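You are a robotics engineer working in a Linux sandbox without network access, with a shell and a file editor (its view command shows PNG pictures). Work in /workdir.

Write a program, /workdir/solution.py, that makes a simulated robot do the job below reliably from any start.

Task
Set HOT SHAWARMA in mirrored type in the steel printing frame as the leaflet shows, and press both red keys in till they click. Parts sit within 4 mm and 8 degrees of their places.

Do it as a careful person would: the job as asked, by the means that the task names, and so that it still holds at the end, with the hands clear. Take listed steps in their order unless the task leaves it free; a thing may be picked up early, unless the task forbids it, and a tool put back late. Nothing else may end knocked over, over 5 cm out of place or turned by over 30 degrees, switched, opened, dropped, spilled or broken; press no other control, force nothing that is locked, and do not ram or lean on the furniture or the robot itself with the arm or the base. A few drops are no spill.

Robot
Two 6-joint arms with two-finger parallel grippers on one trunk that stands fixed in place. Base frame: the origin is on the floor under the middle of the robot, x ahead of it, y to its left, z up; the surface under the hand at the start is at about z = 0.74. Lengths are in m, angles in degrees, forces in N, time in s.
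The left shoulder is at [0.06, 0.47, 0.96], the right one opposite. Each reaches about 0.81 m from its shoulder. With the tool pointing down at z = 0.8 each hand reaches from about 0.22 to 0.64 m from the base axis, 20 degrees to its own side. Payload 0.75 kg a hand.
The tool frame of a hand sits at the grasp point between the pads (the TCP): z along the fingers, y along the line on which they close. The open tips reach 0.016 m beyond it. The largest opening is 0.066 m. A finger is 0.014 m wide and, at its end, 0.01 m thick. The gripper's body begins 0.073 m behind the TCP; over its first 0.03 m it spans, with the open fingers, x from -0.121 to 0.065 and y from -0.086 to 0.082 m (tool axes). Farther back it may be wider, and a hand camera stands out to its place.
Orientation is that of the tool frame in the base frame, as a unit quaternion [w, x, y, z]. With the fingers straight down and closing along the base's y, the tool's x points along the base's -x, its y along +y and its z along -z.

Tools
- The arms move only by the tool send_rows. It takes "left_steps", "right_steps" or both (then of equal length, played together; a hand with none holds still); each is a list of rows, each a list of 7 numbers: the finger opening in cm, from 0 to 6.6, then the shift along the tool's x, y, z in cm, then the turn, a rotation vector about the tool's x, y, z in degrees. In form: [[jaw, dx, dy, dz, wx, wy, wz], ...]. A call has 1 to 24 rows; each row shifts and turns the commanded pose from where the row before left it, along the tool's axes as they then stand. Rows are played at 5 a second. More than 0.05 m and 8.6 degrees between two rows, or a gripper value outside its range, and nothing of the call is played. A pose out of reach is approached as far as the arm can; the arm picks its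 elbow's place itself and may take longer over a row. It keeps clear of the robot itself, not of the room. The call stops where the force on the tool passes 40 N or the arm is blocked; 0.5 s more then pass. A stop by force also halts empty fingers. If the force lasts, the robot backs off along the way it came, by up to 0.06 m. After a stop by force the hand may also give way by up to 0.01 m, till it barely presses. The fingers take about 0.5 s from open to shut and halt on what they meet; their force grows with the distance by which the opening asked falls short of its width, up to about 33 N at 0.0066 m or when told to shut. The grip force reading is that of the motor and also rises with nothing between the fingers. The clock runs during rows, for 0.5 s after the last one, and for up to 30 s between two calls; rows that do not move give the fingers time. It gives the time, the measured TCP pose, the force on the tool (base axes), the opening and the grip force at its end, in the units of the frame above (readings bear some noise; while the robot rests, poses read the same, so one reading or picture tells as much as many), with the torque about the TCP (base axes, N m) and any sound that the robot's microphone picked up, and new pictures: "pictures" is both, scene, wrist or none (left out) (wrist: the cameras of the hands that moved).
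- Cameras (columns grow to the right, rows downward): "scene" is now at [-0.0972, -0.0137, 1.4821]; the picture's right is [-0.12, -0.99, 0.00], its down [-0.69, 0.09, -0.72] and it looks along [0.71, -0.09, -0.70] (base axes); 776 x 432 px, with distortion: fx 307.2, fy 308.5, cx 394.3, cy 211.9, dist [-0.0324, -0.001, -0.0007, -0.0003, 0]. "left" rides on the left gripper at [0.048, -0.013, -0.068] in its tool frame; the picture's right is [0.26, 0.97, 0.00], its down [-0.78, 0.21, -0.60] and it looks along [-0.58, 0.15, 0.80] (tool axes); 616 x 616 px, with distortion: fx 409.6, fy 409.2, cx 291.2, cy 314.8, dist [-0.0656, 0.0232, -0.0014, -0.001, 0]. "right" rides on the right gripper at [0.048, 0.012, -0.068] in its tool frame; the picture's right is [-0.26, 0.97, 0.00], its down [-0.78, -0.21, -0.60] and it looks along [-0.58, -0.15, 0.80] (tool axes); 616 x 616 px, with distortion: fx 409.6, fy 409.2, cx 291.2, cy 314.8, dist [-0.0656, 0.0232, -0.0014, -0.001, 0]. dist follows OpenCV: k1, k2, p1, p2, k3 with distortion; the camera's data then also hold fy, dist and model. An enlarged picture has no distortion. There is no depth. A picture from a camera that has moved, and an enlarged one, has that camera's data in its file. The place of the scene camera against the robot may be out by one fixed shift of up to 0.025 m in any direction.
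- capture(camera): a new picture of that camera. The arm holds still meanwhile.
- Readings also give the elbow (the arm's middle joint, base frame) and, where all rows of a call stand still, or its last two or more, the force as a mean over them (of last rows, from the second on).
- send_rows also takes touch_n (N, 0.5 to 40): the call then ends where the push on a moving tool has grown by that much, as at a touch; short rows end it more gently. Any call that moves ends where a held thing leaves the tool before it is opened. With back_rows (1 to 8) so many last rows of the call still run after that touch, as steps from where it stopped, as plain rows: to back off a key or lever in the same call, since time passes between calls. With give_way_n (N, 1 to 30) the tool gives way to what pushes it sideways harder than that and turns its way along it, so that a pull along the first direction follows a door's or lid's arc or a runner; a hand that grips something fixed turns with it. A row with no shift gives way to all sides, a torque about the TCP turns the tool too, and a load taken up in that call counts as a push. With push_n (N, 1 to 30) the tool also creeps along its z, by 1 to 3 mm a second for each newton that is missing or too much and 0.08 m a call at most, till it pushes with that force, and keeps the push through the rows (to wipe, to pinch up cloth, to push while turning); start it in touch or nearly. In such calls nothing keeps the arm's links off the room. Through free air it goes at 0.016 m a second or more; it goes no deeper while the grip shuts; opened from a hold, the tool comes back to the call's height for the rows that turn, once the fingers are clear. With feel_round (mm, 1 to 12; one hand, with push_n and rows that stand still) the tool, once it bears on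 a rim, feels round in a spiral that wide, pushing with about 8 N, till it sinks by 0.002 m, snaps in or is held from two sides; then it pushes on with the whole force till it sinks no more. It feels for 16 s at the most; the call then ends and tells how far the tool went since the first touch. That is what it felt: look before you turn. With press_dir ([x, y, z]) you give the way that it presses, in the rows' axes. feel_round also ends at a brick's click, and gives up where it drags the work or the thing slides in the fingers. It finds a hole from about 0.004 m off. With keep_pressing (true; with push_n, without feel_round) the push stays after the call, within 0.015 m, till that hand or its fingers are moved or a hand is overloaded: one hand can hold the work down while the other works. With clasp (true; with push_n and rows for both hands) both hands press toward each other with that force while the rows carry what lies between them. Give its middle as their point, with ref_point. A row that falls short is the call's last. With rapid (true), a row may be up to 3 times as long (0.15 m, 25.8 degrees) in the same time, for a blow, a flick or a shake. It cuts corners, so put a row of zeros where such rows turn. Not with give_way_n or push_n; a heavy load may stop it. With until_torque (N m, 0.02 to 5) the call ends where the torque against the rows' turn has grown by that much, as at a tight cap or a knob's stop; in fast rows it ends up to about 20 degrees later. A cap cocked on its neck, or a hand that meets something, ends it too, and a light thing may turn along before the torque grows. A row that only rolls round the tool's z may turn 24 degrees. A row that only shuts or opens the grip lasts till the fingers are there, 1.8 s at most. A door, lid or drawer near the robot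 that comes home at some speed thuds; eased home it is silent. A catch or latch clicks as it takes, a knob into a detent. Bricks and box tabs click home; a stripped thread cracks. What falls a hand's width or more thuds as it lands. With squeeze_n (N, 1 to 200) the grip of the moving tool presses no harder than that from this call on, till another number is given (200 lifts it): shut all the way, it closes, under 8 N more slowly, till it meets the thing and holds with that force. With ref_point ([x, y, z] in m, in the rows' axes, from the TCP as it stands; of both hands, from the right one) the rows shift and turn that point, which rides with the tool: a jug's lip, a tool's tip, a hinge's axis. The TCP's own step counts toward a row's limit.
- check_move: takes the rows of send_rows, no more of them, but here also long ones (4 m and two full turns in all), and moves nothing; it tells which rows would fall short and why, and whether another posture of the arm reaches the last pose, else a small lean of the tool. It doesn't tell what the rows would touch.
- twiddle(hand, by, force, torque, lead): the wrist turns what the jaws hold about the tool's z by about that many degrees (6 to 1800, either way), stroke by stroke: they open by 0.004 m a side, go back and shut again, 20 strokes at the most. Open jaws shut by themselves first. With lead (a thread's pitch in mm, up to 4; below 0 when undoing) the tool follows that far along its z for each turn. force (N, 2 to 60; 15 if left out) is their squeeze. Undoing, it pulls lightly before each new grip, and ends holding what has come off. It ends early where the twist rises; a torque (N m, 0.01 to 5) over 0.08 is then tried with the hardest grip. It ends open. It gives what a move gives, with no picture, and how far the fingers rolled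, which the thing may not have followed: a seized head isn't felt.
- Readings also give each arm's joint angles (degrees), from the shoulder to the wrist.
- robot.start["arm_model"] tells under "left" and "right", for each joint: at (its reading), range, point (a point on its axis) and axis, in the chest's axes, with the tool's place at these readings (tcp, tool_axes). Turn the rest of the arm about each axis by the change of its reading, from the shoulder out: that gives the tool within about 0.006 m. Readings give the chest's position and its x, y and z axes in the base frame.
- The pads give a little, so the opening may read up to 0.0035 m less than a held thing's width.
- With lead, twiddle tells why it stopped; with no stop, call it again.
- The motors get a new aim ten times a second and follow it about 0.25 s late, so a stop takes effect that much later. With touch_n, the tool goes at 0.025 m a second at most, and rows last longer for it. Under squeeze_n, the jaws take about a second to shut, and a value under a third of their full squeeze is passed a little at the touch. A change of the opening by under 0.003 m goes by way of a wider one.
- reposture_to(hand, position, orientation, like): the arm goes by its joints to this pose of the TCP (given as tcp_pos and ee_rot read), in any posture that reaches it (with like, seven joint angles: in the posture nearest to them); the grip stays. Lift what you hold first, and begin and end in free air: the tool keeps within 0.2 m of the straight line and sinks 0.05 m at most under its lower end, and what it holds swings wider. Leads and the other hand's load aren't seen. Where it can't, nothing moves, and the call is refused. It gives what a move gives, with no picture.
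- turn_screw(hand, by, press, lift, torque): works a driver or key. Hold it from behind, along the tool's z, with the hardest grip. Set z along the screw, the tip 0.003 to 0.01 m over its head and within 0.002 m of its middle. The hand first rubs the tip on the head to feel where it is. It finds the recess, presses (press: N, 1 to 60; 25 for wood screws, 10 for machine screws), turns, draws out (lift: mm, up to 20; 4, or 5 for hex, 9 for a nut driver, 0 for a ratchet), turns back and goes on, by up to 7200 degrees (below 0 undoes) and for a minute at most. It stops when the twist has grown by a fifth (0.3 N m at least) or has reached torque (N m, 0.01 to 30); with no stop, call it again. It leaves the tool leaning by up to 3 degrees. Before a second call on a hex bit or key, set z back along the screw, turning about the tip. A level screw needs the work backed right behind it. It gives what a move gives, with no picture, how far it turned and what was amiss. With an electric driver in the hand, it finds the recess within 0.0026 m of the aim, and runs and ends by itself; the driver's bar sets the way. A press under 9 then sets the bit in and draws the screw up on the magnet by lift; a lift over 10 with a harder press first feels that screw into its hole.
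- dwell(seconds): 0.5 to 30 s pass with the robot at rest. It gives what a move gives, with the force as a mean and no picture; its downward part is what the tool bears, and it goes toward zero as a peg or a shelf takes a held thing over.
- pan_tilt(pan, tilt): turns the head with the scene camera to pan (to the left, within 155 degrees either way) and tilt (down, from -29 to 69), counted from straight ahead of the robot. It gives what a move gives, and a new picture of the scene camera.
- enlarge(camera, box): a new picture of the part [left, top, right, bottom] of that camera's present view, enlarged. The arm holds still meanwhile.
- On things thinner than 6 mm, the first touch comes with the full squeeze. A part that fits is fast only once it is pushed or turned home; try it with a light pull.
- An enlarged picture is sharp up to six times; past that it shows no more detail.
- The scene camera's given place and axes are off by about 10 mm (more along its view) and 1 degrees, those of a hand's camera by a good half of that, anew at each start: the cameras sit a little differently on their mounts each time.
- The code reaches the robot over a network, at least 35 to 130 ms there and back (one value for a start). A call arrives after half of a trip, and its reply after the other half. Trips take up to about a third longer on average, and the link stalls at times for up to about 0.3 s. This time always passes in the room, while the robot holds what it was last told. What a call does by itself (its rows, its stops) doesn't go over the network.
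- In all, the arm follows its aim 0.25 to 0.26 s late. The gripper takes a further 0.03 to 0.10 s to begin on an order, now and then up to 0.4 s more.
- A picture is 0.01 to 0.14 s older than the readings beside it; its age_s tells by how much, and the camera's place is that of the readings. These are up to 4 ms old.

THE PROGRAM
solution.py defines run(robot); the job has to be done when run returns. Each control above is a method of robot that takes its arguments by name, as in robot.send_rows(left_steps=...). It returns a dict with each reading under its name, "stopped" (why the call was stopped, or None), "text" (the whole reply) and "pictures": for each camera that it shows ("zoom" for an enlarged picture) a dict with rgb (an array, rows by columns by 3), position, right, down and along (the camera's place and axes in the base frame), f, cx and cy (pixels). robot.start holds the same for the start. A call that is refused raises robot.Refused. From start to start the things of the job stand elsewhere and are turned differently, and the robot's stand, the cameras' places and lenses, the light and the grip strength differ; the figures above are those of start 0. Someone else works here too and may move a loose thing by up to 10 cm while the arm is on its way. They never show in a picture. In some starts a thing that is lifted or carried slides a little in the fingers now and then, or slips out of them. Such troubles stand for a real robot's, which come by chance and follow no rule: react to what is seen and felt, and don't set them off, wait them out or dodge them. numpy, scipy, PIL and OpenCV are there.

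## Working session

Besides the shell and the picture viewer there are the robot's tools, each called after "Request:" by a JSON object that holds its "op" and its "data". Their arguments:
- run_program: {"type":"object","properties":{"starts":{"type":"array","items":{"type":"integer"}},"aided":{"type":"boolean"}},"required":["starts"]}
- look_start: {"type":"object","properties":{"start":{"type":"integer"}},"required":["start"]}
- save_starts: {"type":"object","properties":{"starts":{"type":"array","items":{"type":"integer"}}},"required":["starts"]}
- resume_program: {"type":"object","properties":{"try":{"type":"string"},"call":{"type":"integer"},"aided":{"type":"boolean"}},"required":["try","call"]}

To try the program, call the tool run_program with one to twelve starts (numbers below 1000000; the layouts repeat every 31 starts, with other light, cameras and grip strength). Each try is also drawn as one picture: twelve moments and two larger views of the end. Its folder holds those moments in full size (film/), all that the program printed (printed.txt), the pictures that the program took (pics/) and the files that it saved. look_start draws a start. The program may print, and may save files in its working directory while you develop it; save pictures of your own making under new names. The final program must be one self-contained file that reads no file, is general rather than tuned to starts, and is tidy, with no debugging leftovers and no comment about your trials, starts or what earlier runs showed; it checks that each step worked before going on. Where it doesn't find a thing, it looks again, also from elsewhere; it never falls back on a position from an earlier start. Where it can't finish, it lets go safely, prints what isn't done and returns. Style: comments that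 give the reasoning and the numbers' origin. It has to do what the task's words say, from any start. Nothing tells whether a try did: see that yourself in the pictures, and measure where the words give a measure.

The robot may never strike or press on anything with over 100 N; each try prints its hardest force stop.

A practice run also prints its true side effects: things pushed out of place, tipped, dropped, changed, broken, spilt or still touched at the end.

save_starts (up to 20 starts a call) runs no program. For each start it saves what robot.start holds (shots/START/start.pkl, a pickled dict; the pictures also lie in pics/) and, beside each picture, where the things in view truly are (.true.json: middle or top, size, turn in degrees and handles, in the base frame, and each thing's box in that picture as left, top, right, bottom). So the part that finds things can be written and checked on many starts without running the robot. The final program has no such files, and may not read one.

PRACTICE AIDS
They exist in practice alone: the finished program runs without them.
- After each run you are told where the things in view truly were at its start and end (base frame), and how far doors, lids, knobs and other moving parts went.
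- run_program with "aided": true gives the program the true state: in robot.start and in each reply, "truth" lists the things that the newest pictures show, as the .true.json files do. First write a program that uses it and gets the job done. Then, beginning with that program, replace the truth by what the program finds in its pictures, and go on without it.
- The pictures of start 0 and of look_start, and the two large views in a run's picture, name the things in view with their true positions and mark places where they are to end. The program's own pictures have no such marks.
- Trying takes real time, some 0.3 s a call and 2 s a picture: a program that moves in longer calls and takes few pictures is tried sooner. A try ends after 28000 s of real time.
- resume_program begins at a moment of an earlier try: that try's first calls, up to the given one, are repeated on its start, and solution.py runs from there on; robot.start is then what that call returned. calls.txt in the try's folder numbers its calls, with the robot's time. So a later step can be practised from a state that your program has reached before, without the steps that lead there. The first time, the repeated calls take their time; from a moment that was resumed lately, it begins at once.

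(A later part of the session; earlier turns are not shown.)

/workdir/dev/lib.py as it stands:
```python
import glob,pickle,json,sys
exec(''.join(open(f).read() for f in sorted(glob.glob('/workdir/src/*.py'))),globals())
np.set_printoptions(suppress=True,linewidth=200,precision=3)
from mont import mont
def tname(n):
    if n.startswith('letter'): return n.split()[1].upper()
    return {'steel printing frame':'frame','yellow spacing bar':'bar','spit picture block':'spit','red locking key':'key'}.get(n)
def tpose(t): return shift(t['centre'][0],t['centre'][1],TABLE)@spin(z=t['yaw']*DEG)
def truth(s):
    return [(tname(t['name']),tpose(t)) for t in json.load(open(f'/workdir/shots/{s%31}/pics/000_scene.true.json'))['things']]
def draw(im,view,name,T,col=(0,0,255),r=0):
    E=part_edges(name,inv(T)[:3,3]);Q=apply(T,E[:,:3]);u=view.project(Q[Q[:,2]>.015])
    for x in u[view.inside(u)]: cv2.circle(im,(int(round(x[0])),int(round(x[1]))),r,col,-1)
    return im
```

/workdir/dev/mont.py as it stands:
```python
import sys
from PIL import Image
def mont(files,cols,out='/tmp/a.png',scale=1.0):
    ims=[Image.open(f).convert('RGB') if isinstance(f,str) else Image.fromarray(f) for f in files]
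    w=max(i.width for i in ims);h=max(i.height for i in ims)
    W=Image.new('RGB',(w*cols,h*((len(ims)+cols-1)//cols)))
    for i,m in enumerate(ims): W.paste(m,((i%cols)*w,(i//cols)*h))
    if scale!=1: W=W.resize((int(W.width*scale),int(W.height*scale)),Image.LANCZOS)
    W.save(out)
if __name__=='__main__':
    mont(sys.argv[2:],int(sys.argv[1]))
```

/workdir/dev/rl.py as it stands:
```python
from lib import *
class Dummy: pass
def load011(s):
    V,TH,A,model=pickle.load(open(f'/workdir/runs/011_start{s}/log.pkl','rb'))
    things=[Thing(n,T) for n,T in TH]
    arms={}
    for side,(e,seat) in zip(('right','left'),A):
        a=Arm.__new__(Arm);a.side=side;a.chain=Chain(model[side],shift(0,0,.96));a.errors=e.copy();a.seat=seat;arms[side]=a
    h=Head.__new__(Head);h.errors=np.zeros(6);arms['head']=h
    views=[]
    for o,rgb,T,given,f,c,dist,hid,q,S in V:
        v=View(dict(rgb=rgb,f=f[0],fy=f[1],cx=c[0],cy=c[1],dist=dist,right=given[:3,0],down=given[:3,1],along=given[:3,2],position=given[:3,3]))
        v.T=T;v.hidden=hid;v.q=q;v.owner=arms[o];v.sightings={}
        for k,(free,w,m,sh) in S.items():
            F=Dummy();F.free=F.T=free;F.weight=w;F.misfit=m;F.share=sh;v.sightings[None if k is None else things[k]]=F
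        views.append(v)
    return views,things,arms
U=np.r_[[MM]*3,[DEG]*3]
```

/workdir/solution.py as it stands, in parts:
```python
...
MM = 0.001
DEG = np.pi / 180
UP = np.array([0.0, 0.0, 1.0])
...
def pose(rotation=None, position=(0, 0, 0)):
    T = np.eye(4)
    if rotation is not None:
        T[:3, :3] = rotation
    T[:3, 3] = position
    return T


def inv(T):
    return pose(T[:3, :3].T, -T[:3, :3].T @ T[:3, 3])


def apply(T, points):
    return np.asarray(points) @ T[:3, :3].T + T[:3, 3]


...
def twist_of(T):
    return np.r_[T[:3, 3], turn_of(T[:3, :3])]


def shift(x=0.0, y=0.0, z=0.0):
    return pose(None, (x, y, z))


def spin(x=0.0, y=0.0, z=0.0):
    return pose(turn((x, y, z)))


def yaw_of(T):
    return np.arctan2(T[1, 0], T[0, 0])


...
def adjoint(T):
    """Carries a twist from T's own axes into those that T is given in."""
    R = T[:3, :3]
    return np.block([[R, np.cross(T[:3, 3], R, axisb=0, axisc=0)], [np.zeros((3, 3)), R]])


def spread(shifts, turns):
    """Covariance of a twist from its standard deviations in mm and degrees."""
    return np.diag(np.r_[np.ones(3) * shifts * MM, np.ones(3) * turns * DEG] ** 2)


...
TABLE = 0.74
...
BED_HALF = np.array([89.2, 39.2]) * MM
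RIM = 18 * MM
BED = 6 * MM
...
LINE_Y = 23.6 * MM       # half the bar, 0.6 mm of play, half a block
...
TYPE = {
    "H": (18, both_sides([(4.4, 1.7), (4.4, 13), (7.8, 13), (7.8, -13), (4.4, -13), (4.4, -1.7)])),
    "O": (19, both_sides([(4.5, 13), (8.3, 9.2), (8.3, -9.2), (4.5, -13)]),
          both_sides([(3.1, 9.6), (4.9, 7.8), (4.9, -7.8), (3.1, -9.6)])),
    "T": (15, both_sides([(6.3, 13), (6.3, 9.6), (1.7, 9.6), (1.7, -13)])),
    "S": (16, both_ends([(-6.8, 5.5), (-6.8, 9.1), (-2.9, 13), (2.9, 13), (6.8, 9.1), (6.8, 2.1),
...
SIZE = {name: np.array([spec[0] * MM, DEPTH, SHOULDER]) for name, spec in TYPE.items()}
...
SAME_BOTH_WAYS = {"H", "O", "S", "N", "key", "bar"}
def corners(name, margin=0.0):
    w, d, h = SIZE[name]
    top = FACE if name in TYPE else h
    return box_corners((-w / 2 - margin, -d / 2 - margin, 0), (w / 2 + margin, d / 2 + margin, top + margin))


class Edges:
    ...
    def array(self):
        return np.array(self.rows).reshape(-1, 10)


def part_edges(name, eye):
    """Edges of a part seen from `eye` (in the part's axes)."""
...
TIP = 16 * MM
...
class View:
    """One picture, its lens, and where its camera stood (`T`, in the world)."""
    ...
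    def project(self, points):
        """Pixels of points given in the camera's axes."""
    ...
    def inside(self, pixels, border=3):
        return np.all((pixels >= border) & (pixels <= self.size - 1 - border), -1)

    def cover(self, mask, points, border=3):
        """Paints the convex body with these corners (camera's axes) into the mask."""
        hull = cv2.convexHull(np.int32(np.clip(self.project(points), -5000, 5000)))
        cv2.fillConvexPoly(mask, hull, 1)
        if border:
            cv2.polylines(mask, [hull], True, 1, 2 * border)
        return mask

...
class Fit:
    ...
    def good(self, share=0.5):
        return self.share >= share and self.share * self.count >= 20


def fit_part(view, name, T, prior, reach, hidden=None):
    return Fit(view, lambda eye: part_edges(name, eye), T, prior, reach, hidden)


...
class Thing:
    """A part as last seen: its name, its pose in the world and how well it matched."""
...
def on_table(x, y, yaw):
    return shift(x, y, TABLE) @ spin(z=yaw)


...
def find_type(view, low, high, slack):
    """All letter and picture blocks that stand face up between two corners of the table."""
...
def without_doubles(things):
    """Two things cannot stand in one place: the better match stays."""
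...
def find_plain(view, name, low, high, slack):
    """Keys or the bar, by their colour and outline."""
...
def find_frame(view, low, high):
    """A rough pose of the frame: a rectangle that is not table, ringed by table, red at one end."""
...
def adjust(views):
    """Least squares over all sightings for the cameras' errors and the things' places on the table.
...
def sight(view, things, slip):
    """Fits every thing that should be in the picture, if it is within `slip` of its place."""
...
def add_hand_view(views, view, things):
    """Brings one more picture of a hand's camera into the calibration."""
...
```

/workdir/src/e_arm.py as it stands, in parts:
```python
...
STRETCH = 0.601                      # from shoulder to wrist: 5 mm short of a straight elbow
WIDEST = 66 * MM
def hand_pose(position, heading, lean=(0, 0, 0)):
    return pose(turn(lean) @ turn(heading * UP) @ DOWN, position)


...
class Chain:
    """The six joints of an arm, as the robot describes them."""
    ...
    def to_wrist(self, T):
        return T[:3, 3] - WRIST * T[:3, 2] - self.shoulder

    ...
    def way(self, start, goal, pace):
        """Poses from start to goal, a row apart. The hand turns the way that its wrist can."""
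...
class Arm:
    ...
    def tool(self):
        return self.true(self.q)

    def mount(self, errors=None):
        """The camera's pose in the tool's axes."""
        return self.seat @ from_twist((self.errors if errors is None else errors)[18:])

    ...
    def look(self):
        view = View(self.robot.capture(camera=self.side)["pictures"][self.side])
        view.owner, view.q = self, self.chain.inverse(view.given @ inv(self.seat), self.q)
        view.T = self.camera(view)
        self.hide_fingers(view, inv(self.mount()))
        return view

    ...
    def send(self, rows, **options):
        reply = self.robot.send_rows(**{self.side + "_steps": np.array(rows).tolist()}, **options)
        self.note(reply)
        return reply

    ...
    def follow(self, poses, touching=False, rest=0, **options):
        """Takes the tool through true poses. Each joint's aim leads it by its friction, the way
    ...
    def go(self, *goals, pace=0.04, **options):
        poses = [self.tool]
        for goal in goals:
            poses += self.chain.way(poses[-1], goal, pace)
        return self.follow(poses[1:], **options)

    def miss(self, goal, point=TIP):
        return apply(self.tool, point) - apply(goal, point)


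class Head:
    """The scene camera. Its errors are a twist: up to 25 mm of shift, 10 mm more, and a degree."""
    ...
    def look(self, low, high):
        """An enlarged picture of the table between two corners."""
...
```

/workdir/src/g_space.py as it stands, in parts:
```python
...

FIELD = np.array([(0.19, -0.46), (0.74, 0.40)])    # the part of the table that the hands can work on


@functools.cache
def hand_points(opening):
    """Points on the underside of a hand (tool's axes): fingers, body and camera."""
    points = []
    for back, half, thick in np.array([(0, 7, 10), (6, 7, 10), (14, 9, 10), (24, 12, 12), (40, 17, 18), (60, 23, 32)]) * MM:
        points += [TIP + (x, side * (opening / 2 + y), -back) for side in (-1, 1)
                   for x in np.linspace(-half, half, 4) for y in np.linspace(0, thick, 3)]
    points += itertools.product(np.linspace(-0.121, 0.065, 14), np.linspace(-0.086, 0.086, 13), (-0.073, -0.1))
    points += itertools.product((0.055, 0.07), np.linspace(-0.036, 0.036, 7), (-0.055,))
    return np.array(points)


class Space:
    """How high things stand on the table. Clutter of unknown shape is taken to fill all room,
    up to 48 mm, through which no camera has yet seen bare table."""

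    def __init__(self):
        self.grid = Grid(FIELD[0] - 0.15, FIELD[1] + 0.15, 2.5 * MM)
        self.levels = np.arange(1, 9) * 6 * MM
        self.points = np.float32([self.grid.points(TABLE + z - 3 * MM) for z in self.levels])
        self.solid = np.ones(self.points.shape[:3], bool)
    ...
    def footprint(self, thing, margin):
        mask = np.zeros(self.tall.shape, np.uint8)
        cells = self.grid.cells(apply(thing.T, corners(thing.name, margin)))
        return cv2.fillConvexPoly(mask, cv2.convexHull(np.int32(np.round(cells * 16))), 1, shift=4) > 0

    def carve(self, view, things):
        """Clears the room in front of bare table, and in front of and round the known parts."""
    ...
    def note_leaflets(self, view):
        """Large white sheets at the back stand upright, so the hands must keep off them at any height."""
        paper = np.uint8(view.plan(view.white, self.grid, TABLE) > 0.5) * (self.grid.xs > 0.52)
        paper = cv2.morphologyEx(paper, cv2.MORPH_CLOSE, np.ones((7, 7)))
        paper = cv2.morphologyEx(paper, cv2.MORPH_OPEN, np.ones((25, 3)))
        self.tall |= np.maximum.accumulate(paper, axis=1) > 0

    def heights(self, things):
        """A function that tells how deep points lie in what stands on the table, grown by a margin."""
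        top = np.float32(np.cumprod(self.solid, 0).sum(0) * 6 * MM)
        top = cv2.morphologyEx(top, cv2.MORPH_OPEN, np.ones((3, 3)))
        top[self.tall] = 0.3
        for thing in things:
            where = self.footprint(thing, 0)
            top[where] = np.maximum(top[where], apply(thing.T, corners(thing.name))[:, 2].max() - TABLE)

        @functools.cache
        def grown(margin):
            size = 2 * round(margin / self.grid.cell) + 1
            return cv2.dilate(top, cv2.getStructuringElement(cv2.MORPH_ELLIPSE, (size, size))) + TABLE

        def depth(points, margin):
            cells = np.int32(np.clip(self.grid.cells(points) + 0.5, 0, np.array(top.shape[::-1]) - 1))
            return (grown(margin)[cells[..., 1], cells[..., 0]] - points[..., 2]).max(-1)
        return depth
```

View /tmp/a.png

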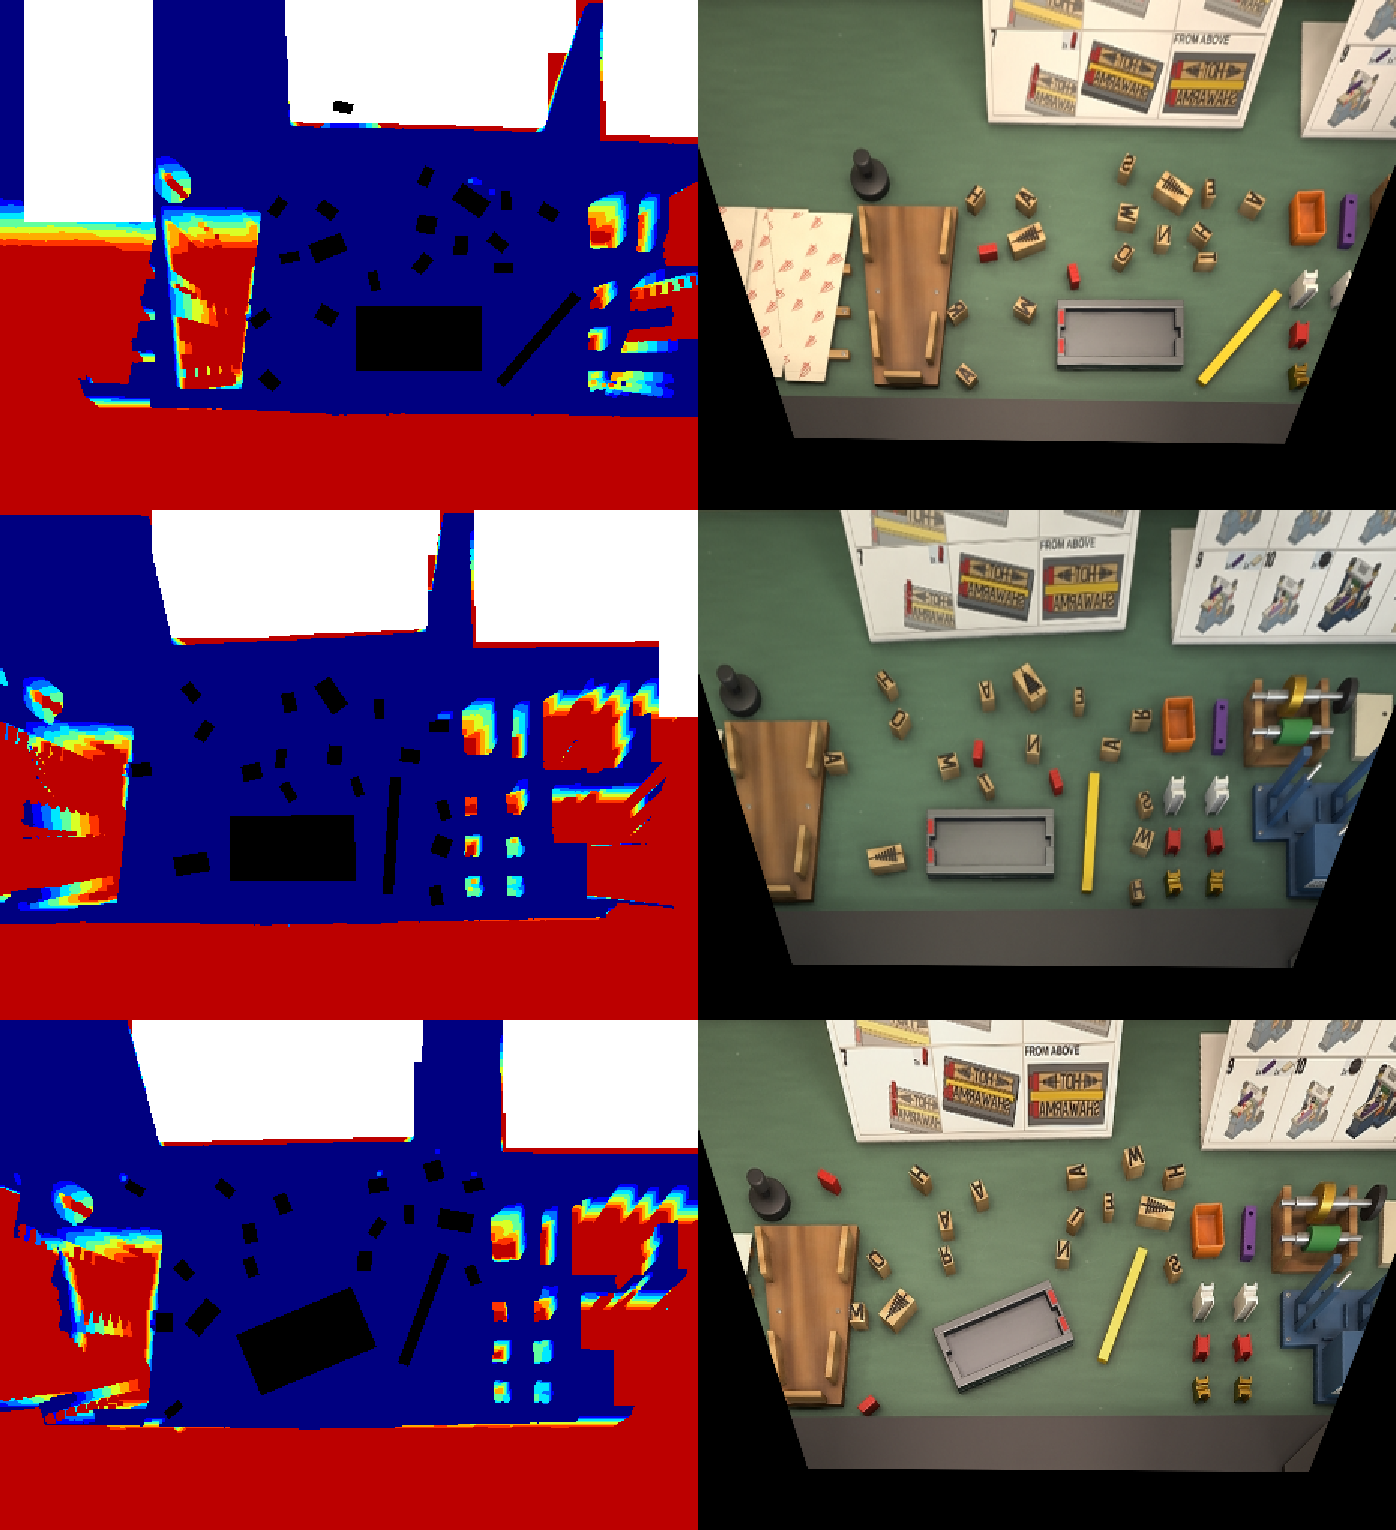

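```bash
cd /workdir && cat > src/h_plan.py <<'EOF'


# ----------------------------------------------------------------------------
# Choosing an arm, a grasp and a way
# ----------------------------------------------------------------------------

GRIP_ROOM = 12 * MM    # the fingers come down this much wider than the part


class Grasp:
    """A pinch from above. `quarter` turns of the hand against the part: even ones take it across the
    line, as it has to be held to go into the frame. Leaning the fingers outwards gains reach."""

    def __init__(self, arm, name, quarter, tilt):
        self.arm, self.name, self.quarter, self.tilt = arm, name, quarter, tilt
        self.width = SIZE[name][1 - quarter % 2]
        self.opening = min(self.width + GRIP_ROOM, WIDEST)
        # The fingertips stay high enough for a block to sink almost to the bed before they meet the rim.
        height = 2.5 * MM if name == "bar" else 7 * MM if quarter % 2 else 10 * MM
        tip = (3 * MM * np.tan(tilt), 0, height + 5 * MM * abs(np.sin(tilt)))
        self.tool = spin(z=quarter * np.pi / 2) @ hand_pose(tip, 0, (0, -tilt, 0)) @ shift(*-TIP)    # in the part's axes

    @classmethod
    def all(cls, arms, name, quarters):
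        return [cls(arm, name, quarter, tilt * DEG) for arm in arms for quarter in quarters for tilt in range(-15, 46, 5)]


def strain(arm, T):
    """How awkward a pose of the tool is for the arm: 0 is easy, infinity out of reach."""
    stretch, twist = np.linalg.norm(arm.chain.to_wrist(T)), abs(arm.chain.bearing(T)[1])
    if not 0.2 < stretch < STRETCH or twist > 160 * DEG:
        return np.inf
    return (max(stretch - 0.54, 0) / 0.035) ** 2 + (max(twist - 135 * DEG, 0) / (20 * DEG)) ** 2


def crowding(depth, T, opening):
    """How near the hand comes to other things, on the same scale."""
    fingers, body = (apply(T, points) for points in hand_points(opening))
    cost = 0.0
    for points, margin, above, price in ((fingers, 0, -1, np.inf), (body, 5, 2, np.inf), (fingers, 2.5, -1, 12),
                                         (body, 10, 6, 6), (fingers, 5, -1, 3), (body, 20, 12, 1)):
        if depth(points, margin * MM) > -above * MM:
            cost += price
    return cost


def cheapest(options, check):
    """The option of least cost, given first costs and a dearer check that adds to them."""
    best = (np.inf, None)
    for cost, *option in sorted(options, key=lambda o: o[0]):
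        if cost >= best[0]:
            break
        cost += check(*option)
        if cost < best[0]:
            best = (cost, option)
    return best


def route(arm, goal, depth, load):
    """Poses from where the tool is to the goal, high enough for hand and load to clear everything.
    Near a leaflet the hand may have to draw back before it turns."""
    start = arm.tool
    points = np.vstack([*hand_points(max(arm.opening, round(arm.width, 2))), load])
    best = (np.inf, None)
    for back in (0, 0.05, 0.1, 0.16):
        stops = [start] + [shift(x=-np.clip(T[0, 3] - 0.38, 0, back)) @ T for T in (start, goal)] + [goal]
        poses = [start] + [T for a, b in zip(stops, stops[1:]) if np.abs(a - b).max() > 1e-6 for T in arm.chain.way(a, b, 0.015)]
        need = np.array([depth(apply(T, points), 10 * MM) + 12 * MM for T in poses])
        # The two ends were chosen with care, and only the way between them has to be lifted.
        lift = max(0.0, np.where(need > 0.1, need - max(need[0], need[-1], 0), need).max())
        if lift + 0.1 * back < best[0]:
            best = (lift + 0.1 * back, [shift(z=min(lift, 0.1)) @ T for T in stops] + [goal])
    return best[1]
EOF
python3 - <<'EOF'
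p='/workdir/src/g_space.py';s=open(p).read()
old=s[s.index('@functools.cache\ndef hand_points'):s.index('class Space:')]
new='''@functools.cache
def hand_points(opening):
    """Points on the fingers, and on the underside of the gripper's body and camera (tool's axes)."""
    fingers = [TIP + (x, side * (opening / 2 + y), -back)
               for back, half, thick in np.array([(0, 5, 8), (6, 7, 10), (14, 9, 10), (24, 12, 12), (40, 17, 18), (60, 23, 32)]) * MM
               for side in (-1, 1) for x in np.linspace(-half, half, 4) for y in np.linspace(0, thick, 3)]
    body = [*itertools.product(np.linspace(-0.121, 0.065, 14), np.linspace(-0.086, 0.086, 13), (-0.073, -0.1)),
            *itertools.product((0.055, 0.07), np.linspace(-0.036, 0.036, 7), (-0.055,))]
    return np.array(fingers), np.array(body)


'''
s=s.replace(old,new)
s=s.replace('''        top[self.tall] = 0.3
''','''        top[self.tall] = 0.3
        top[:, self.grid.xs < STAND_X] = STAND_TOP - TABLE
''')
s=s.replace('''the hands can work on
''','''the hands can work on
STAND_X, STAND_TOP = 0.195, 0.83    # front edge and top of the plate that carries the arms
''')
open(p,'w').write(s)
p='/workdir/src/e_arm.py';s=open(p).read()
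s=s.replace('''            poses += self.chain.way(poses[-1], goal, pace)
        return self.follow(poses[1:], **options)
''','''            if np.abs(goal - poses[-1]).max() > 1e-6:
                poses += self.chain.way(poses[-1], goal, pace)
        return self.follow(poses[1:] or poses, **options)

    def grip(self, opening, **options):
        self.opening = opening
        return self.send([[opening * 100, 0, 0, 0, 0, 0, 0]], **options)
''')
open(p,'w').write(s)
EOF
cat > src/i_job.py <<'EOF'


# ----------------------------------------------------------------------------
# The job
# ----------------------------------------------------------------------------

class Place:
    """Where a part belongs, in the frame's axes, and the place before it in its line."""

    def __init__(self, name, T, before=None):
        self.name, self.T, self.before = name, T, before
        self.part = None    # once it is filled: the part's pose as last seen, in the frame's axes


def leaflet():
    """The places in the leaflet's order. Lines are filled from the end without the red marks."""
    lines = []
    for y, names in ((LINE_Y, ["spit", *"HOT", "spit", "key"]), (-LINE_Y, [*"SHAWARMA", "key"])):
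        line, x = [], BED_HALF[0]
        for name in names:
            # Both spits taper towards the word between them.
            yaw = np.pi if name == "spit" and not line else 0.0
            line.append(Place(name, shift(x - SIZE[name][0] / 2, y, BED) @ spin(z=yaw), line[-1] if line else None))
            x -= SIZE[name][0]
        lines.append(line)
    return [Place("bar", shift(z=BED)), *lines[0][:-1], *lines[1][:-1], lines[0][-1], lines[1][-1]]


def flat(T):
    return on_table(T[0, 3], T[1, 3], yaw_of(T))


def fit_near(view, name, T, doubt, hidden=None):
    """Fits a part that is expected at T, give or take `doubt`. The pose found includes what is left
    of the camera's error at this posture, which is just what the next short move has to allow for."""
    seen = inv(view.T) @ T
    carry = adjoint(inv(seen))
    reach = np.clip(1.5 * np.sqrt(doubt[0, 0]) * view.f[0] / max(seen[2, 3], 0.1), 4, 24)
    fit = fit_part(view, name, seen, doubt + carry @ spread(1, 0.3) @ carry.T, reach, hidden)
    return view.T @ fit.T, fit


def covering(view, things):
    """The pixels that the fingers and these things hide."""
    hidden = view.hidden.copy()
    for thing in things:
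        seen = apply(inv(view.T) @ thing.T, corners(thing.name, 1 * MM))
        if seen[:, 2].min() > 0.01:
            view.cover(hidden, seen)
    return hidden


class Job:
    def __init__(self, robot):
        self.robot = robot
        self.arms = [Arm(robot, side) for side in ("right", "left")]
        self.places, self.things, self.frame, self.space = leaflet(), [], None, Space()
        self.busy = None    # the arm that is out over the table

    # ---- knowing what is where

    def set_parts(self, frame=None):
        frame = self.frame.T if frame is None else frame
        return [Thing(place.name, frame @ place.part) for place in self.places if place.part is not None]

    def everything(self):
        return [self.frame, *self.things, *self.set_parts()]

    def depth(self, without=None):
        return self.space.heights([thing for thing in self.everything() if thing is not without])

    def survey(self):
        """Looks over the table with the scene camera: once whole, then enlarged in four parts."""
        slack = spread([0, 0, 3], [0.5, 0.5, 0])
        views = [self.head.look(*FIELD)]
        self.space.note_leaflets(views[0])
        self.frame = find_frame(views[0], *FIELD)
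        self.frame.T = flat(fit_near(views[0], "frame", self.frame.T, spread([3, 3, 0], [0, 0, 2]))[0])
        found = find_plain(views[0], "bar", *FIELD, slack)
        (x0, y0), (x1, y1) = FIELD
        for xs, ys in itertools.product(((x0, 0.46), (0.40, x1)), ((y0, 0.03), (-0.07, y1))):
            views.append(self.head.look(*zip(xs, ys)))
            found += find_type(views[-1], *FIELD, slack) + find_plain(views[-1], "key", *FIELD, slack)
        self.things = [Thing(thing.name, flat(thing.T), thing.score) for thing in without_doubles(found)
                       if not (self.space.footprint(thing, 0) & (self.space.tall | self.space.footprint(self.frame, -3 * MM))).any()]
        for view in views:
            self.space.carve(view, self.everything())
        return views

    def calibrate(self, views):
        """Each hand looks at the blocks in postures as unlike each other as those of the work."""
        for view in views:
            view.sightings = sight(view, self.things, 4 * MM)
        adjust(views)
        depth = self.depth()
        for arm in self.arms:
            shoulder, side = arm.chain.shoulder, np.sign(arm.chain.shoulder[1])
            blocks = np.array([t.at for t in self.things if t.name in TYPE])
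            blocks = blocks[np.argsort(np.linalg.norm(blocks - shoulder, axis=1))[:11]]
            middle, far, own, across = blocks.mean(0), *(blocks[np.argmax(blocks[:, :2] @ d)] for d in ((1, 0), (0, side), (0, -side)))
            for at, twist, tilt in ((middle, 0, 0), (middle, 70, 15), (far, -30, 25), (own, -110, 0), (own, 20, 0),
                                    (self.frame.at, 110, 0), (across, 20, 30), (middle, -140, 5)):
                bearing = np.arctan2(*(at - shoulder)[1::-1])
                out, heading = np.array([np.cos(bearing), np.sin(bearing), 0]), bearing + twist * DEG * side
                T = hand_pose((at[0] - 0.03 * np.cos(heading), at[1] - 0.03 * np.sin(heading), TABLE + 0.11),
                              heading, np.cross(out, UP) * tilt * DEG)
                for _ in range(30):
                    if strain(arm, T) > 2 or depth(apply(T, hand_points(WIDEST)[1]), 30 * MM) > -0.02:
                        T = shift(*-0.01 * out + 0.001 * UP) @ T
                self.travel(arm, T, depth)
                add_hand_view(views, arm.look(), [self.frame, *self.things])
        for view in views:
            self.space.carve(view, self.everything())

    # ---- moving about

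    def park(self, arm):
        arm.go(shift(z=max(0, TABLE + 0.14 - arm.tool[2, 3])) @ arm.tool)
        goal = hand_pose((0.3, 0.52 * np.sign(arm.chain.shoulder[1]), 1.02), 0)
        arm.opening = WIDEST
        arm.go(*route(arm, goal, self.depth(), np.zeros((0, 3)))) if self.frame else arm.go(goal)
        self.busy = None

    def travel(self, arm, goal, depth, load=np.zeros((0, 3))):
        if self.busy not in (None, arm):
            self.park(self.busy)
        self.busy = arm
        return arm.go(*route(arm, goal, depth, load))

    def settle(self, arm, goal, within, point=TIP):
        for _ in range(3):
            if np.linalg.norm(arm.miss(goal, point)) < within:
                break
            arm.go(goal)

    # ---- planning

    def direct(self, name, T, place, depth):
        """The best grasp that takes a part from T straight into its place."""
        goals = [self.frame.T @ place.T @ spin(z=yaw) for yaw in ((0, np.pi) if name in SAME_BOTH_WAYS else (0,))]
        options = [(strain(g.arm, T @ g.tool) + 2 * strain(g.arm, goal @ g.tool) + (g.tilt / (20 * DEG)) ** 2
                    + 0.3 * (g.arm is not self.busy), g, goal)
                   for g in Grasp.all(self.arms, name, (0, 2)) for goal in goals]
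        return cheapest(options, lambda g, goal: crowding(depth, T @ g.tool, g.opening)
                        + crowding(depth, goal @ shift(z=RIM) @ g.tool, g.width))

    # ---- handling

    def pick(self, thing, grasp):
        arm, depth = grasp.arm, self.depth()
        arm.opening = grasp.opening
        self.travel(arm, shift(z=0.04) @ thing.T @ grasp.tool, depth)
        for _ in range(3):
            view = arm.look()
            T, fit = fit_near(view, thing.name, thing.T, spread([4, 4, 0], [0, 0, 3]))
            log("pick", view, thing.name, T, fit, thing.T)
            thing.T, goal = flat(T), T @ grasp.tool
            if np.linalg.norm(arm.miss(goal)[:2]) < 6 * MM:
                break
            arm.go(shift(z=0.04) @ goal)
        arm.go(shift(z=0.02) @ goal, pace=0.015)
        arm.go(goal, pace=0.008)
        self.settle(arm, goal, 1.5 * MM)
        log("at grasp", arm.miss(goal) / MM)
        arm.grip(0)
        self.things.remove(thing)
        log("gripped", arm.miss(goal) / MM, arm.width / MM)
        arm.go(shift(z=0.035) @ arm.tool, pace=0.015)

    def held_pose(self, view, grasp):
        """Measures how the part sits in the fingers. The pads fix it sideways and leave it free between them."""
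        carry = adjoint(grasp.tool)
        doubt = carry @ spread([2.5, 0.5, 2.5], [1, 3, 1]) @ carry.T
        fit = fit_part(view, grasp.name, inv(grasp.arm.mount()) @ inv(grasp.tool), doubt, 14)
        log("held", view, grasp.name, view.T @ fit.T, fit, view.T @ inv(grasp.arm.mount()) @ inv(grasp.tool))
        if fit.good():
            grasp.tool = inv(grasp.arm.mount() @ fit.T)
        return Thing(grasp.name, view.T @ fit.T)

    def frame_pose(self, view, others):
        T = self.frame.T
        for slip in (4, 1.5):
            T, fit = fit_near(view, "frame", T, spread([slip, slip, 0], [0, 0, slip / 3]), covering(view, others + self.set_parts(T)))
        log("frame", view, "frame", T, fit, self.frame.T)
        self.frame.T = flat(T)
        return T

    def insert(self, grasp, place, goal):
        arm, bar = grasp.arm, place.name == "bar"
        turned = inv(self.frame.T @ place.T) @ goal
        facing = pose(place.T[:3, :3]) @ pose(turned[:3, :3])
        frame = self.frame.T
        # The low side: towards the bar, and the end that goes first.
        side = 1 if bar else -np.sign(place.T[1, 3])
        end = -np.sign((inv(frame) @ goal @ grasp.tool)[0, 0]) if bar else 1
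        roll, pitch = (10 * DEG, 2 * DEG) if bar else (6 * DEG, 0)

        def at(x, y, z, rolled, pitched=0):
            return (frame @ shift(*place.T[:3, 3]) @ shift(end * x * MM, side * y * MM, z * MM)
                    @ spin(x=-side * roll * rolled) @ spin(y=end * pitch * pitched) @ facing @ grasp.tool)

        def where():
            T = inv(frame @ shift(*place.T[:3, 3])) @ arm.tool @ inv(facing @ grasp.tool)
            return twist_of(T) * (end, side, 1, -side, end, 1) / np.r_[[MM] * 3, [DEG] * 3]

        self.travel(arm, at(-4, -4, 32, 1, 1), self.depth(), apply(inv(grasp.tool), corners(grasp.name)))
        for _ in range(3):
            view = arm.look()
            frame = self.frame_pose(view, [self.held_pose(view, grasp)])
            log("hover", where())
            if np.hypot(*where()[:2] + 4) < 4:
                break
            arm.go(at(-4, -4, 32, 1, 1))
        if place.name == "key":
            steps = [(-3, -4, 19, 1), (3, -4, 16, 1), (3, -4, 8, 1), (3, 3, 7, 1), (2, 2, 3, 0.5), (0, 0, 0, 0)]
        elif bar:
            steps = [(-3.5, -3.5, 21, 1, 1), (-3.5, -3.5, 11, 1, 1), (3, -3.5, 10, 1, 1), (3, -3.5, 8, 1, -0.3), (2, 4, 7, 1, -0.3),
                     (1, 2, 3, 0.4), (0, 0, -2, 0)]
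        else:
            steps = [(-4, -4, 19, 1), (-4, -4, 8, 1), (-4, 3, 7, 1), (-4, 1.5, 3, 0.3), (3, 0.5, 2, 0)]
        for k, step in enumerate(steps):
            reply = arm.go(at(*step), pace=0.003 if k else 0.008, touching=k > 0)
            log("step", step, where(), arm.force, reply["stopped"], reply)
        log("in", arm.look())
        arm.go(arm.tool)
        place.part = inv(frame) @ arm.tool @ inv(grasp.tool)
        arm.grip(grasp.width + 7 * MM)
        arm.go(shift(z=0.03) @ arm.tool, pace=0.01)
        view = arm.look()
        place.part = shift(place.part[0, 3], *place.T[1:3, 3]) @ facing
        frame = self.frame_pose(view, [])
        T, fit = fit_near(view, place.name, frame @ place.part, spread(2, 2))
        log("placed", view, place.name, T, fit, frame @ shift(*place.T[:3, 3]) @ facing)

    def prepare(self):
        for arm in self.arms:
            self.park(arm)
        self.head = Head(self.robot)
        self.calibrate(self.survey())

    def fill(self, place):
        options = [(*self.direct(t.name, t.T, place, self.depth(t)), t) for t in self.things if t.name == place.name]
        cost, choice, thing = min(options, key=lambda o: o[0])
        if choice is None:
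            return log("no plan", place.name)
        grasp, goal = choice
        log("plan", place.name, cost, grasp.arm.side, grasp.quarter, grasp.tilt / DEG)
        self.pick(thing, grasp)
        self.insert(grasp, place, goal)
EOF
cat > dev/dbg.py <<'EOF'


import pickle,time,re
np.set_printoptions(suppress=True,linewidth=200,precision=1)
U=np.r_[[MM]*3,[DEG]*3]
PICS=[0]
def _draw(im,view,name,T,col):
    E=part_edges(name,inv(T)[:3,3]);Q=apply(T,E[:,:3]);u=view.project(Q[Q[:,2]>.015]);u=u[view.inside(u)]
    for x in u: im[int(round(x[1])),int(round(x[0]))]=col
def log(tag,*a):
    out=[]
    if a and isinstance(a[0],View):
        v=a[0]
        if not hasattr(v,'n'): PICS[0]+=1;v.n=PICS[0];v.im=v.rgb.copy()
        out.append('#%d'%v.n)
        if len(a)>=5:
            name,T,fit,T0=a[1:5];_draw(v.im,v,name,inv(v.T)@T,(0,255,255))
            out+=[name,'%.2f/%d'%(fit.share,fit.count),twist_of(inv(T0)@T)/U];a=a[5:]
        else: a=a[1:]
        cv2.imwrite('v%03d.jpg'%v.n,v.im[...,::-1],[1,92])
    for x in a:
        if isinstance(x,dict):
            m=[l for l in x['text'].split('\n') if re.search('sound|heard|click|thud|short',l,re.I)]
            if m: out.append(m)
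        elif x is not None: out.append('%.1f'%x if isinstance(x,float) else x)
    print(tag,*out,flush=True)
def calls(robot):
    class W:
        n=0
        def __getattr__(s,k):
            x=getattr(robot,k)
            if k in('start','Refused'): return x
            def f(**kw):
                W.n+=1;return x(**kw)
            return f
    return W()
def save(job,name):
    r=job.robot
    for o in (job,job.head,*job.arms): o.robot=None
    w=job.head.whole;job.head.whole=None;P=job.space.points;job.space.points=None
    def enc(o): return o
    d=dict(arms=[(a.errors,a.seat,a.lead,a.q,a.opening,a.width,a.chain.__dict__) for a in job.arms],head=job.head.errors,things=[(t.name,t.T) for t in job.things],frame=job.frame.T,solid=np.packbits(job.space.solid),tall=np.packbits(job.space.tall),parts=[p.part for p in job.places],busy=job.busy and job.busy.side,whole=dict(rgb=w.rgb[:,:,:]*0+100,f=w.f[0],fy=w.f[1],cx=w.centre[0],cy=w.centre[1],dist=w.dist,right=w.given[:3,0],down=w.given[:3,1],along=w.given[:3,2],position=w.given[:3,3]))
    import zlib
    open(name+'.st','wb').write(zlib.compress(pickle.dumps(d)))
    job.head.whole=w;job.space.points=P
    for o in (job,job.head,*job.arms): o.robot=r
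    print('saved',name,'call',type(r).n)
def restore(robot,blob):
    import zlib,base64
    d=pickle.loads(zlib.decompress(base64.b64decode(blob)))
    job=Job.__new__(Job);job.robot=robot;job.arms=[]
    for side,(e,seat,lead,q,o,w,ch) in zip(('right','left'),d['arms']):
        a=Arm.__new__(Arm);a.robot,a.side,a.errors,a.seat,a.lead,a.q,a.opening,a.width=robot,side,e,seat,lead,q,o,w
        a.chain=Chain.__new__(Chain);a.chain.__dict__.update(ch);job.arms.append(a)
    job.head=Head.__new__(Head);job.head.robot=robot;job.head.errors=d['head'];job.head.whole=View(d['whole'])
    job.places=leaflet()
    for p,x in zip(job.places,d['parts']): p.part=x
    job.things=[Thing(*t) for t in d['things']];job.frame=Thing('frame',d['frame']);job.space=Space()
    for k in('solid','tall'):
        x=getattr(job.space,k);x[:]=np.unpackbits(d[k])[:x.size].reshape(x.shape)
    job.busy=next((a for a in job.arms if a.side==d['busy']),None)
    return job
EOF
cat > dev/x5.py <<'EOF'
def run(robot):
    robot=calls(robot);t=time.time()
    job=Job(robot);job.prepare();print(time.time()-t,sorted(t.name for t in job.things));save(job,'cal')
    for a in job.arms: print(a.errors/a.DOUBT)
    for k,p in enumerate(job.places[:3]):
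        job.fill(p);save(job,'p%d'%k)
    a=job.busy
    job.park(a)
    for x in (.17,.21,.23,.25):
        st=twist_of(inv(a.tool)@hand_pose((x,.25*np.sign(a.chain.shoulder[1]),.9),0))
        r=robot.check_move(**{a.side+'_steps':[[3,*(st[:3]*100),*(st[3:]/DEG)]]+[[3,0,0,1,0,0,0]]*15})
        print(x,r['text'][:260])
EOF
cat > dev/mk.sh <<'EOF'
#!/bin/bash
# builds solution.py from src, plus an optional experiment file and saved state
cd /workdir; cat src/*.py > solution.py
if [ -n "$1" ]; then cat dev/dbg.py >> solution.py
 if [ -n "$2" ]; then echo "BLOB='$(base64 -w0 $2)'" >> solution.py; fi
 cat $1 >> solution.py; fi
python3 -c "import ast;ast.parse(open('solution.py').read())"
EOF
dev/mk.sh dev/x5.py
cd dev && cat > t27.py <<'EOF'
from rl import *
import time
for s in (0,5,12):
    views,things,arms=load011(s)
    job=Job.__new__(Job);job.arms=[arms['right'],arms['left']];job.places=leaflet();job.space=Space();job.busy=None
    for v in views: job.space.carve(v,things)
    job.space.note_leaflets(views[0])
    job.frame=things[0];job.things=[t for t in things[1:] if t.at[0]<.68]
    t0=time.time()
    for place in job.places:
        options = [(*job.direct(t.name, t.T, place, job.depth(t)), t) for t in job.things if t.name == place.name]
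        cost, choice, thing = min(options, key=lambda o: o[0])
        print(place.name,'%.1f'%cost,*([choice[0].arm.side[0],choice[0].quarter,round(choice[0].tilt/DEG)] if choice else []),end=' | ')
        job.things.remove(thing);place.part=place.T
    print(time.time()-t0)
EOF
python3 t27.py
```

```text
bar 0.3 r 2 0 | spit 0.9 r 2 -5 | H 0.3 r 0 0 | O 0.3 r 0 0 | T 0.3 r 2 0 | spit 2.7 l 0 30 | S inf | H 15.8 r 0 45 | A 0.4 r 0 0 | W 0.4 r 2 5 | A 2.5 r 2 15 | R inf | M 0.9 r 2 0 | A 3.1 l 0 30 | key 0.3 r 2 0 | key 0.9 l 0 15 | 1.1760940551757812
bar 1.1 r 0 15 | spit 0.7 l 2 5 | H 12.4 l 2 45 | O 0.3 l 2 0 | T 0.3 l 0 0 | spit 5.9 r 2 35 | S 0.3 r 0 0 | H inf | A 0.4 r 2 5 | W 2.0 r 2 10 | A 6.3 l 2 25 | R 5.5 r 2 10 | M 0.3 l 0 0 | A inf | key 0.5 l 0 -5 | key 1.9 l 2 20 | 1.7290053367614746
bar 1.3 r 0 -15 | spit 0.3 l 0 0 | H inf | O 0.3 l 2 0 | T 7.0 r 2 10 | spit 0.4 r 2 -5 | S 7.0 r 2 40 | H inf | A 0.8 l 2 10 | W inf | A 5.3 l 2 40 | R 0.4 l 2 5 | M 0.5 l 2 5 | A 5.3 r 0 35 | key 23.9 l 2 25 | key inf | 1.5021498203277588
```

Request:
{"op": "run_program", "data": {"starts": [0], "aided": true}}

```text
start 0: the program ran to its end; ended at 295 s after 121 calls; force stops 0; side effects: none; picture: runs/012_start0/film.png
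truly, at the start (base frame, m): steel printing frame middle [0.322, -0.143, 0.749], turned -89.0 degrees; yellow spacing bar middle [0.321, -0.339, 0.746], turned -40.0 degrees; spit picture block middle [0.553, -0.226, 0.752], turned 56.0 degrees; letter h block middle [0.538, 0.095, 0.752], turned -126.0 degrees; letter o block middle [0.447, -0.146, 0.752], turned -126.0 degrees; letter t block middle [0.442, -0.281, 0.752], turned -179.0 degrees; spit picture block middle [0.471, 0.011, 0.752], turned -67.0 degrees; letter s block middle [0.592, -0.15, 0.752], turned 66.0 degrees; letter h block middle [0.484, -0.271, 0.752], turned -40.0 degrees; letter a block middle [0.534, 0.013, 0.752], turned -38.0 degrees; letter w block middle [0.512, -0.152, 0.752], turned 170.0 degrees; letter a block middle [0.536, -0.355, 0.752], turned 150.0 degrees; letter r block middle [0.353, 0.122, 0.752], turned -141.0 degrees; letter m block middle [0.359, 0.012, 0.752], turned 150.0 degrees; letter a block middle [0.249, 0.106, 0.752], turned -42.0 degrees; red locking key middle [0.453, 0.074, 0.75], turned -168.0 degrees
truly, at the end (base frame, m): steel printing frame middle [0.323, -0.143, 0.749], turned -89.0 degrees; yellow spacing bar middle [0.323, -0.147, 0.758], turned 91.0 degrees; spit picture block middle [0.347, -0.196, 0.774], turned -94.0 degrees; letter h block middle [0.538, 0.095, 0.752], turned -126.0 degrees; letter o block middle [0.447, -0.146, 0.752], turned -126.0 degrees; letter t block middle [0.442, -0.281, 0.752], turned -179.0 degrees; spit picture block middle [0.471, 0.011, 0.752], turned -67.0 degrees; letter s block middle [0.592, -0.15, 0.752], turned 66.0 degrees; letter h block middle [0.346, -0.174, 0.758], turned 92.0 degrees; letter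 a block middle [0.534, 0.013, 0.752], turned -38.0 degrees; letter w block middle [0.512, -0.152, 0.752], turned 170.0 degrees; letter a block middle [0.536, -0.355, 0.752], turned 150.0 degrees; letter r block middle [0.353, 0.122, 0.752], turned -141.0 degrees; letter m block middle [0.359, 0.012, 0.752], turned 150.0 degrees; letter a block middle [0.249, 0.106, 0.752], turned -42.0 degrees; red locking key middle [0.453, 0.074, 0.75], turned -168.0 degrees
 4.1 -0.2  0.5] [-1.2 -0.9  6. ]
step (0, 0, -2, 0) [ 4.3  0.9  6.8 -0.7 -0.6  0.4] [-2.2 -0.8 10.7]
in #4
frame #5 frame 0.47/136 [-2.5  0.7 -1.4 -0.4 -0.1  0. ]
placed #5 bar 0.99/77 [-4.3  0.6  4.7 -3.  -1.7  0.4]
saved p0 call 71
plan spit 0.7 right 2 -10.0
pick #6 spit 0.93/296 [-0.1  1.1  0.8  0.  -0.1  0. ]
at grasp [-0.3 -0.4  0.5]
gripped [ 0.  -0.3  0.3] 28.7
held #7 spit 0.87/270 [ 0.7  0.1 -0.4 -0.  -0.8 -0.6]
frame #7 frame 0.70/23 [ 0.  -1.7 -1.6  0.2 -0.   0. ]
hover [-4.6 -6.2 34.2  6.   0.9 -0.4]
step (-4, -4, 19, 1) [-3.4 -2.5 18.9  5.9  0.2 -0. ] [-0.8  0.5  1. ]
step (-4, -4, 8, 1) [-4.  -3.4 16.7  6.  -0.1  0. ] [-11.3 -12.6  27.3]
step (-4, 3, 7, 1) [-4.4 -3.5 17.2  7.   0.5  0. ] [-4.  -7.8 29.6]
step (-4, 1.5, 3, 0.3) [-4.6 -2.8 15.3  2.8  0.5 -0.1] [-10.2 -11.7  30.5]
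step (3, 0.5, 2, 0) [-4.6 -2.6 14.9  1.1  0.9  0.1] [-6.1 -4.5 24.5]
in #8
frame #9 frame 0.59/70 [-0.2  0.1 -1.4  0.3  0.1 -0. ]
placed #9 spit 0.37/296 [ 6.1 -0.5  2.6  0.   0.9  0. ]
saved p1 call 93
plan H 0.0 right 0 0.0
pick #10 H 0.95/185 [ 0.1 -0.5  0.1 -0.  -0.   0.3]
at grasp [-0.3 -0.6 -0.2]
gripped [-0.3 -0.  -0.7] 28.7
held #11 H 0.42/149 [-0.4 -0.1 -2.1 -0.1  3.7 -0.1]
frame #11 frame 0.60/60 [ 6.   0.2 -1.4  0.1 -0.2  0.1]
hover [-10.4  -4.9  34.3   5.7   0.4  -0.3]
held #12 H 0.39/147 [-0.8 -0.3 -0.9 -0.8  3.4 -0.3]
frame #12 frame 0.69/54 [ 0.3  0.6 -1.2  0.1 -0.1 -0.1]
hover [-4.8 -3.3 31.4  6.  -0.1 -0.1]
step (-4, -4, 19, 1) [-10.   -4.4  28.4   6.9   0.9   0. ] [-2.   2.5 13.5]
step (-4, -4, 8, 1) [-9.1 -2.5 14.1  6.3  0.6  0.1] [-7.1 -1.4 27.7]
step (-4, 3, 7, 1) [-9.3 -2.5 14.2  6.7  0.9  0.2] [-1.7 -1.2 28.5]
step (-4, 1.5, 3, 0.3) [-9.9 -0.8 12.6  2.4  0.6  0.6] [-6.8 -4.8 27. ]
step (3, 0.5, 2, 0) [-9.8 -0.5 12.2  1.1  1.6  0.7] [-2.   4.1 26.2]
in #13
frame #14 frame 0.39/72 [-2.5 -0.1 -0.8  0.2  0.  -0.1]
placed #14 H 0.82/185 [-7.7 -0.1  0.6  0.3  0.1  1.2]
saved p2 call 115
0.17 right hand would fall short: row 12, 13, 14, 15, 16 (row 12: the arm would meet the robot's body; short by 0.005 m and 0.0 degrees; no clear posture reaches the last pose from here; it does with the tool turned by [1.0, 30.0, 0.0] degrees about the base axes)
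0.21 right hand would fall short: row 15, 16 (row 15: the arm would meet the robot's body; short by 0.005 m and 0.0 degrees; no clear posture reaches the last pose from here; it does with the tool turned by [-10.0, 11.0, -1.0] degrees about the base axes)
0.23 every row is in reach
0.25 every row is in reach
```

```bash
cd /workdir/runs/012_start0 && head -22 printed.txt && python3 ../../dev/mont.py 3 v002.jpg v003.jpg v004.jpg v005.jpg v007.jpg v008.jpg
```

```text
305.31617283821106 ['A', 'A', 'A', 'E', 'H', 'H', 'M', 'N', 'O', 'R', 'S', 'T', 'W', 'bar', 'key', 'key', 'spit', 'spit']
saved cal call 45
[-0.2  0.1 -0.6 -0.1  0.9 -0.6  0.   0.1 -0.2 -0.   0.2 -0.   0.  -0.5 -0.4  0.1  0.2 -0.1 -0.4 -0.   1.2 -0.3 -0.6 -0. ]
[-0.3 -0.3  0.1  1.  -0.6  0.9  0.  -0.1 -0.  -0.2 -0.1 -0.  -0.2  0.3  0.7  0.2  1.1  0.1  0.1 -1.  -0.2 -0.4  0.1  0. ]
plan bar 0.3 right 2 0.0
pick #1 bar 1.00/71 [ 3.6 -1.1  1.3  0.   0.1  0. ]
at grasp [0.4 0.8 0.1]
gripped [ 0.5  0.5 -0.3] 14.9
held #2 bar 0.98/61 [-0.8 -0.  -1.2  0.   0.   0.3]
frame #2 frame 0.51/91 [-1.5  0.7 -0.9  0.1  0.1  0.2]
hover [-7.4 -6.6 31.  10.2  2.5  0.6]
held #3 bar 0.95/62 [-0.1 -0.  -0.  -0.1  0.  -0. ]
frame #3 frame 0.59/95 [-0.2 -0.1 -0.8  0.2  0.1 -0.1]
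hover [-3.6 -4.2 31.  10.3  1.8  0.3]
step (-3.5, -3.5, 21, 1, 1) [-4.4 -3.5 21.8 10.2  2.2  0.3] [-0.4 -0.1  0.5]
step (-3.5, -3.5, 11, 1, 1) [-4.1 -2.7 11.1  9.6  2.1  0.2] [-0.1  0.7  1.6]
step (3, -3.5, 10, 1, 1) [ 1.4 -2.6 10.   9.7  2.1  0.2] [-1.7 -1.7  2. ]
step (3, -3.5, 8, 1, -0.3) [ 3.  -2.3  9.7  9.4 -0.6 -0.3] [1.6 1.9 0.6]
step (2, 4, 7, 1, -0.3) [ 3.2 -0.9  8.4  9.8 -0.7  0.3] [-4.2 -3.   5.2]
step (1, 2, 3, 0.4) [ 3.6  0.5  7.4  4.1 -0.2  0.5] [-1.2 -0.9  6. ]
step (0, 0, -2, 0) [ 4.3  0.9  6.8 -0.7 -0.6  0.4] [-2.2 -0.8 10.7]
in #4
```

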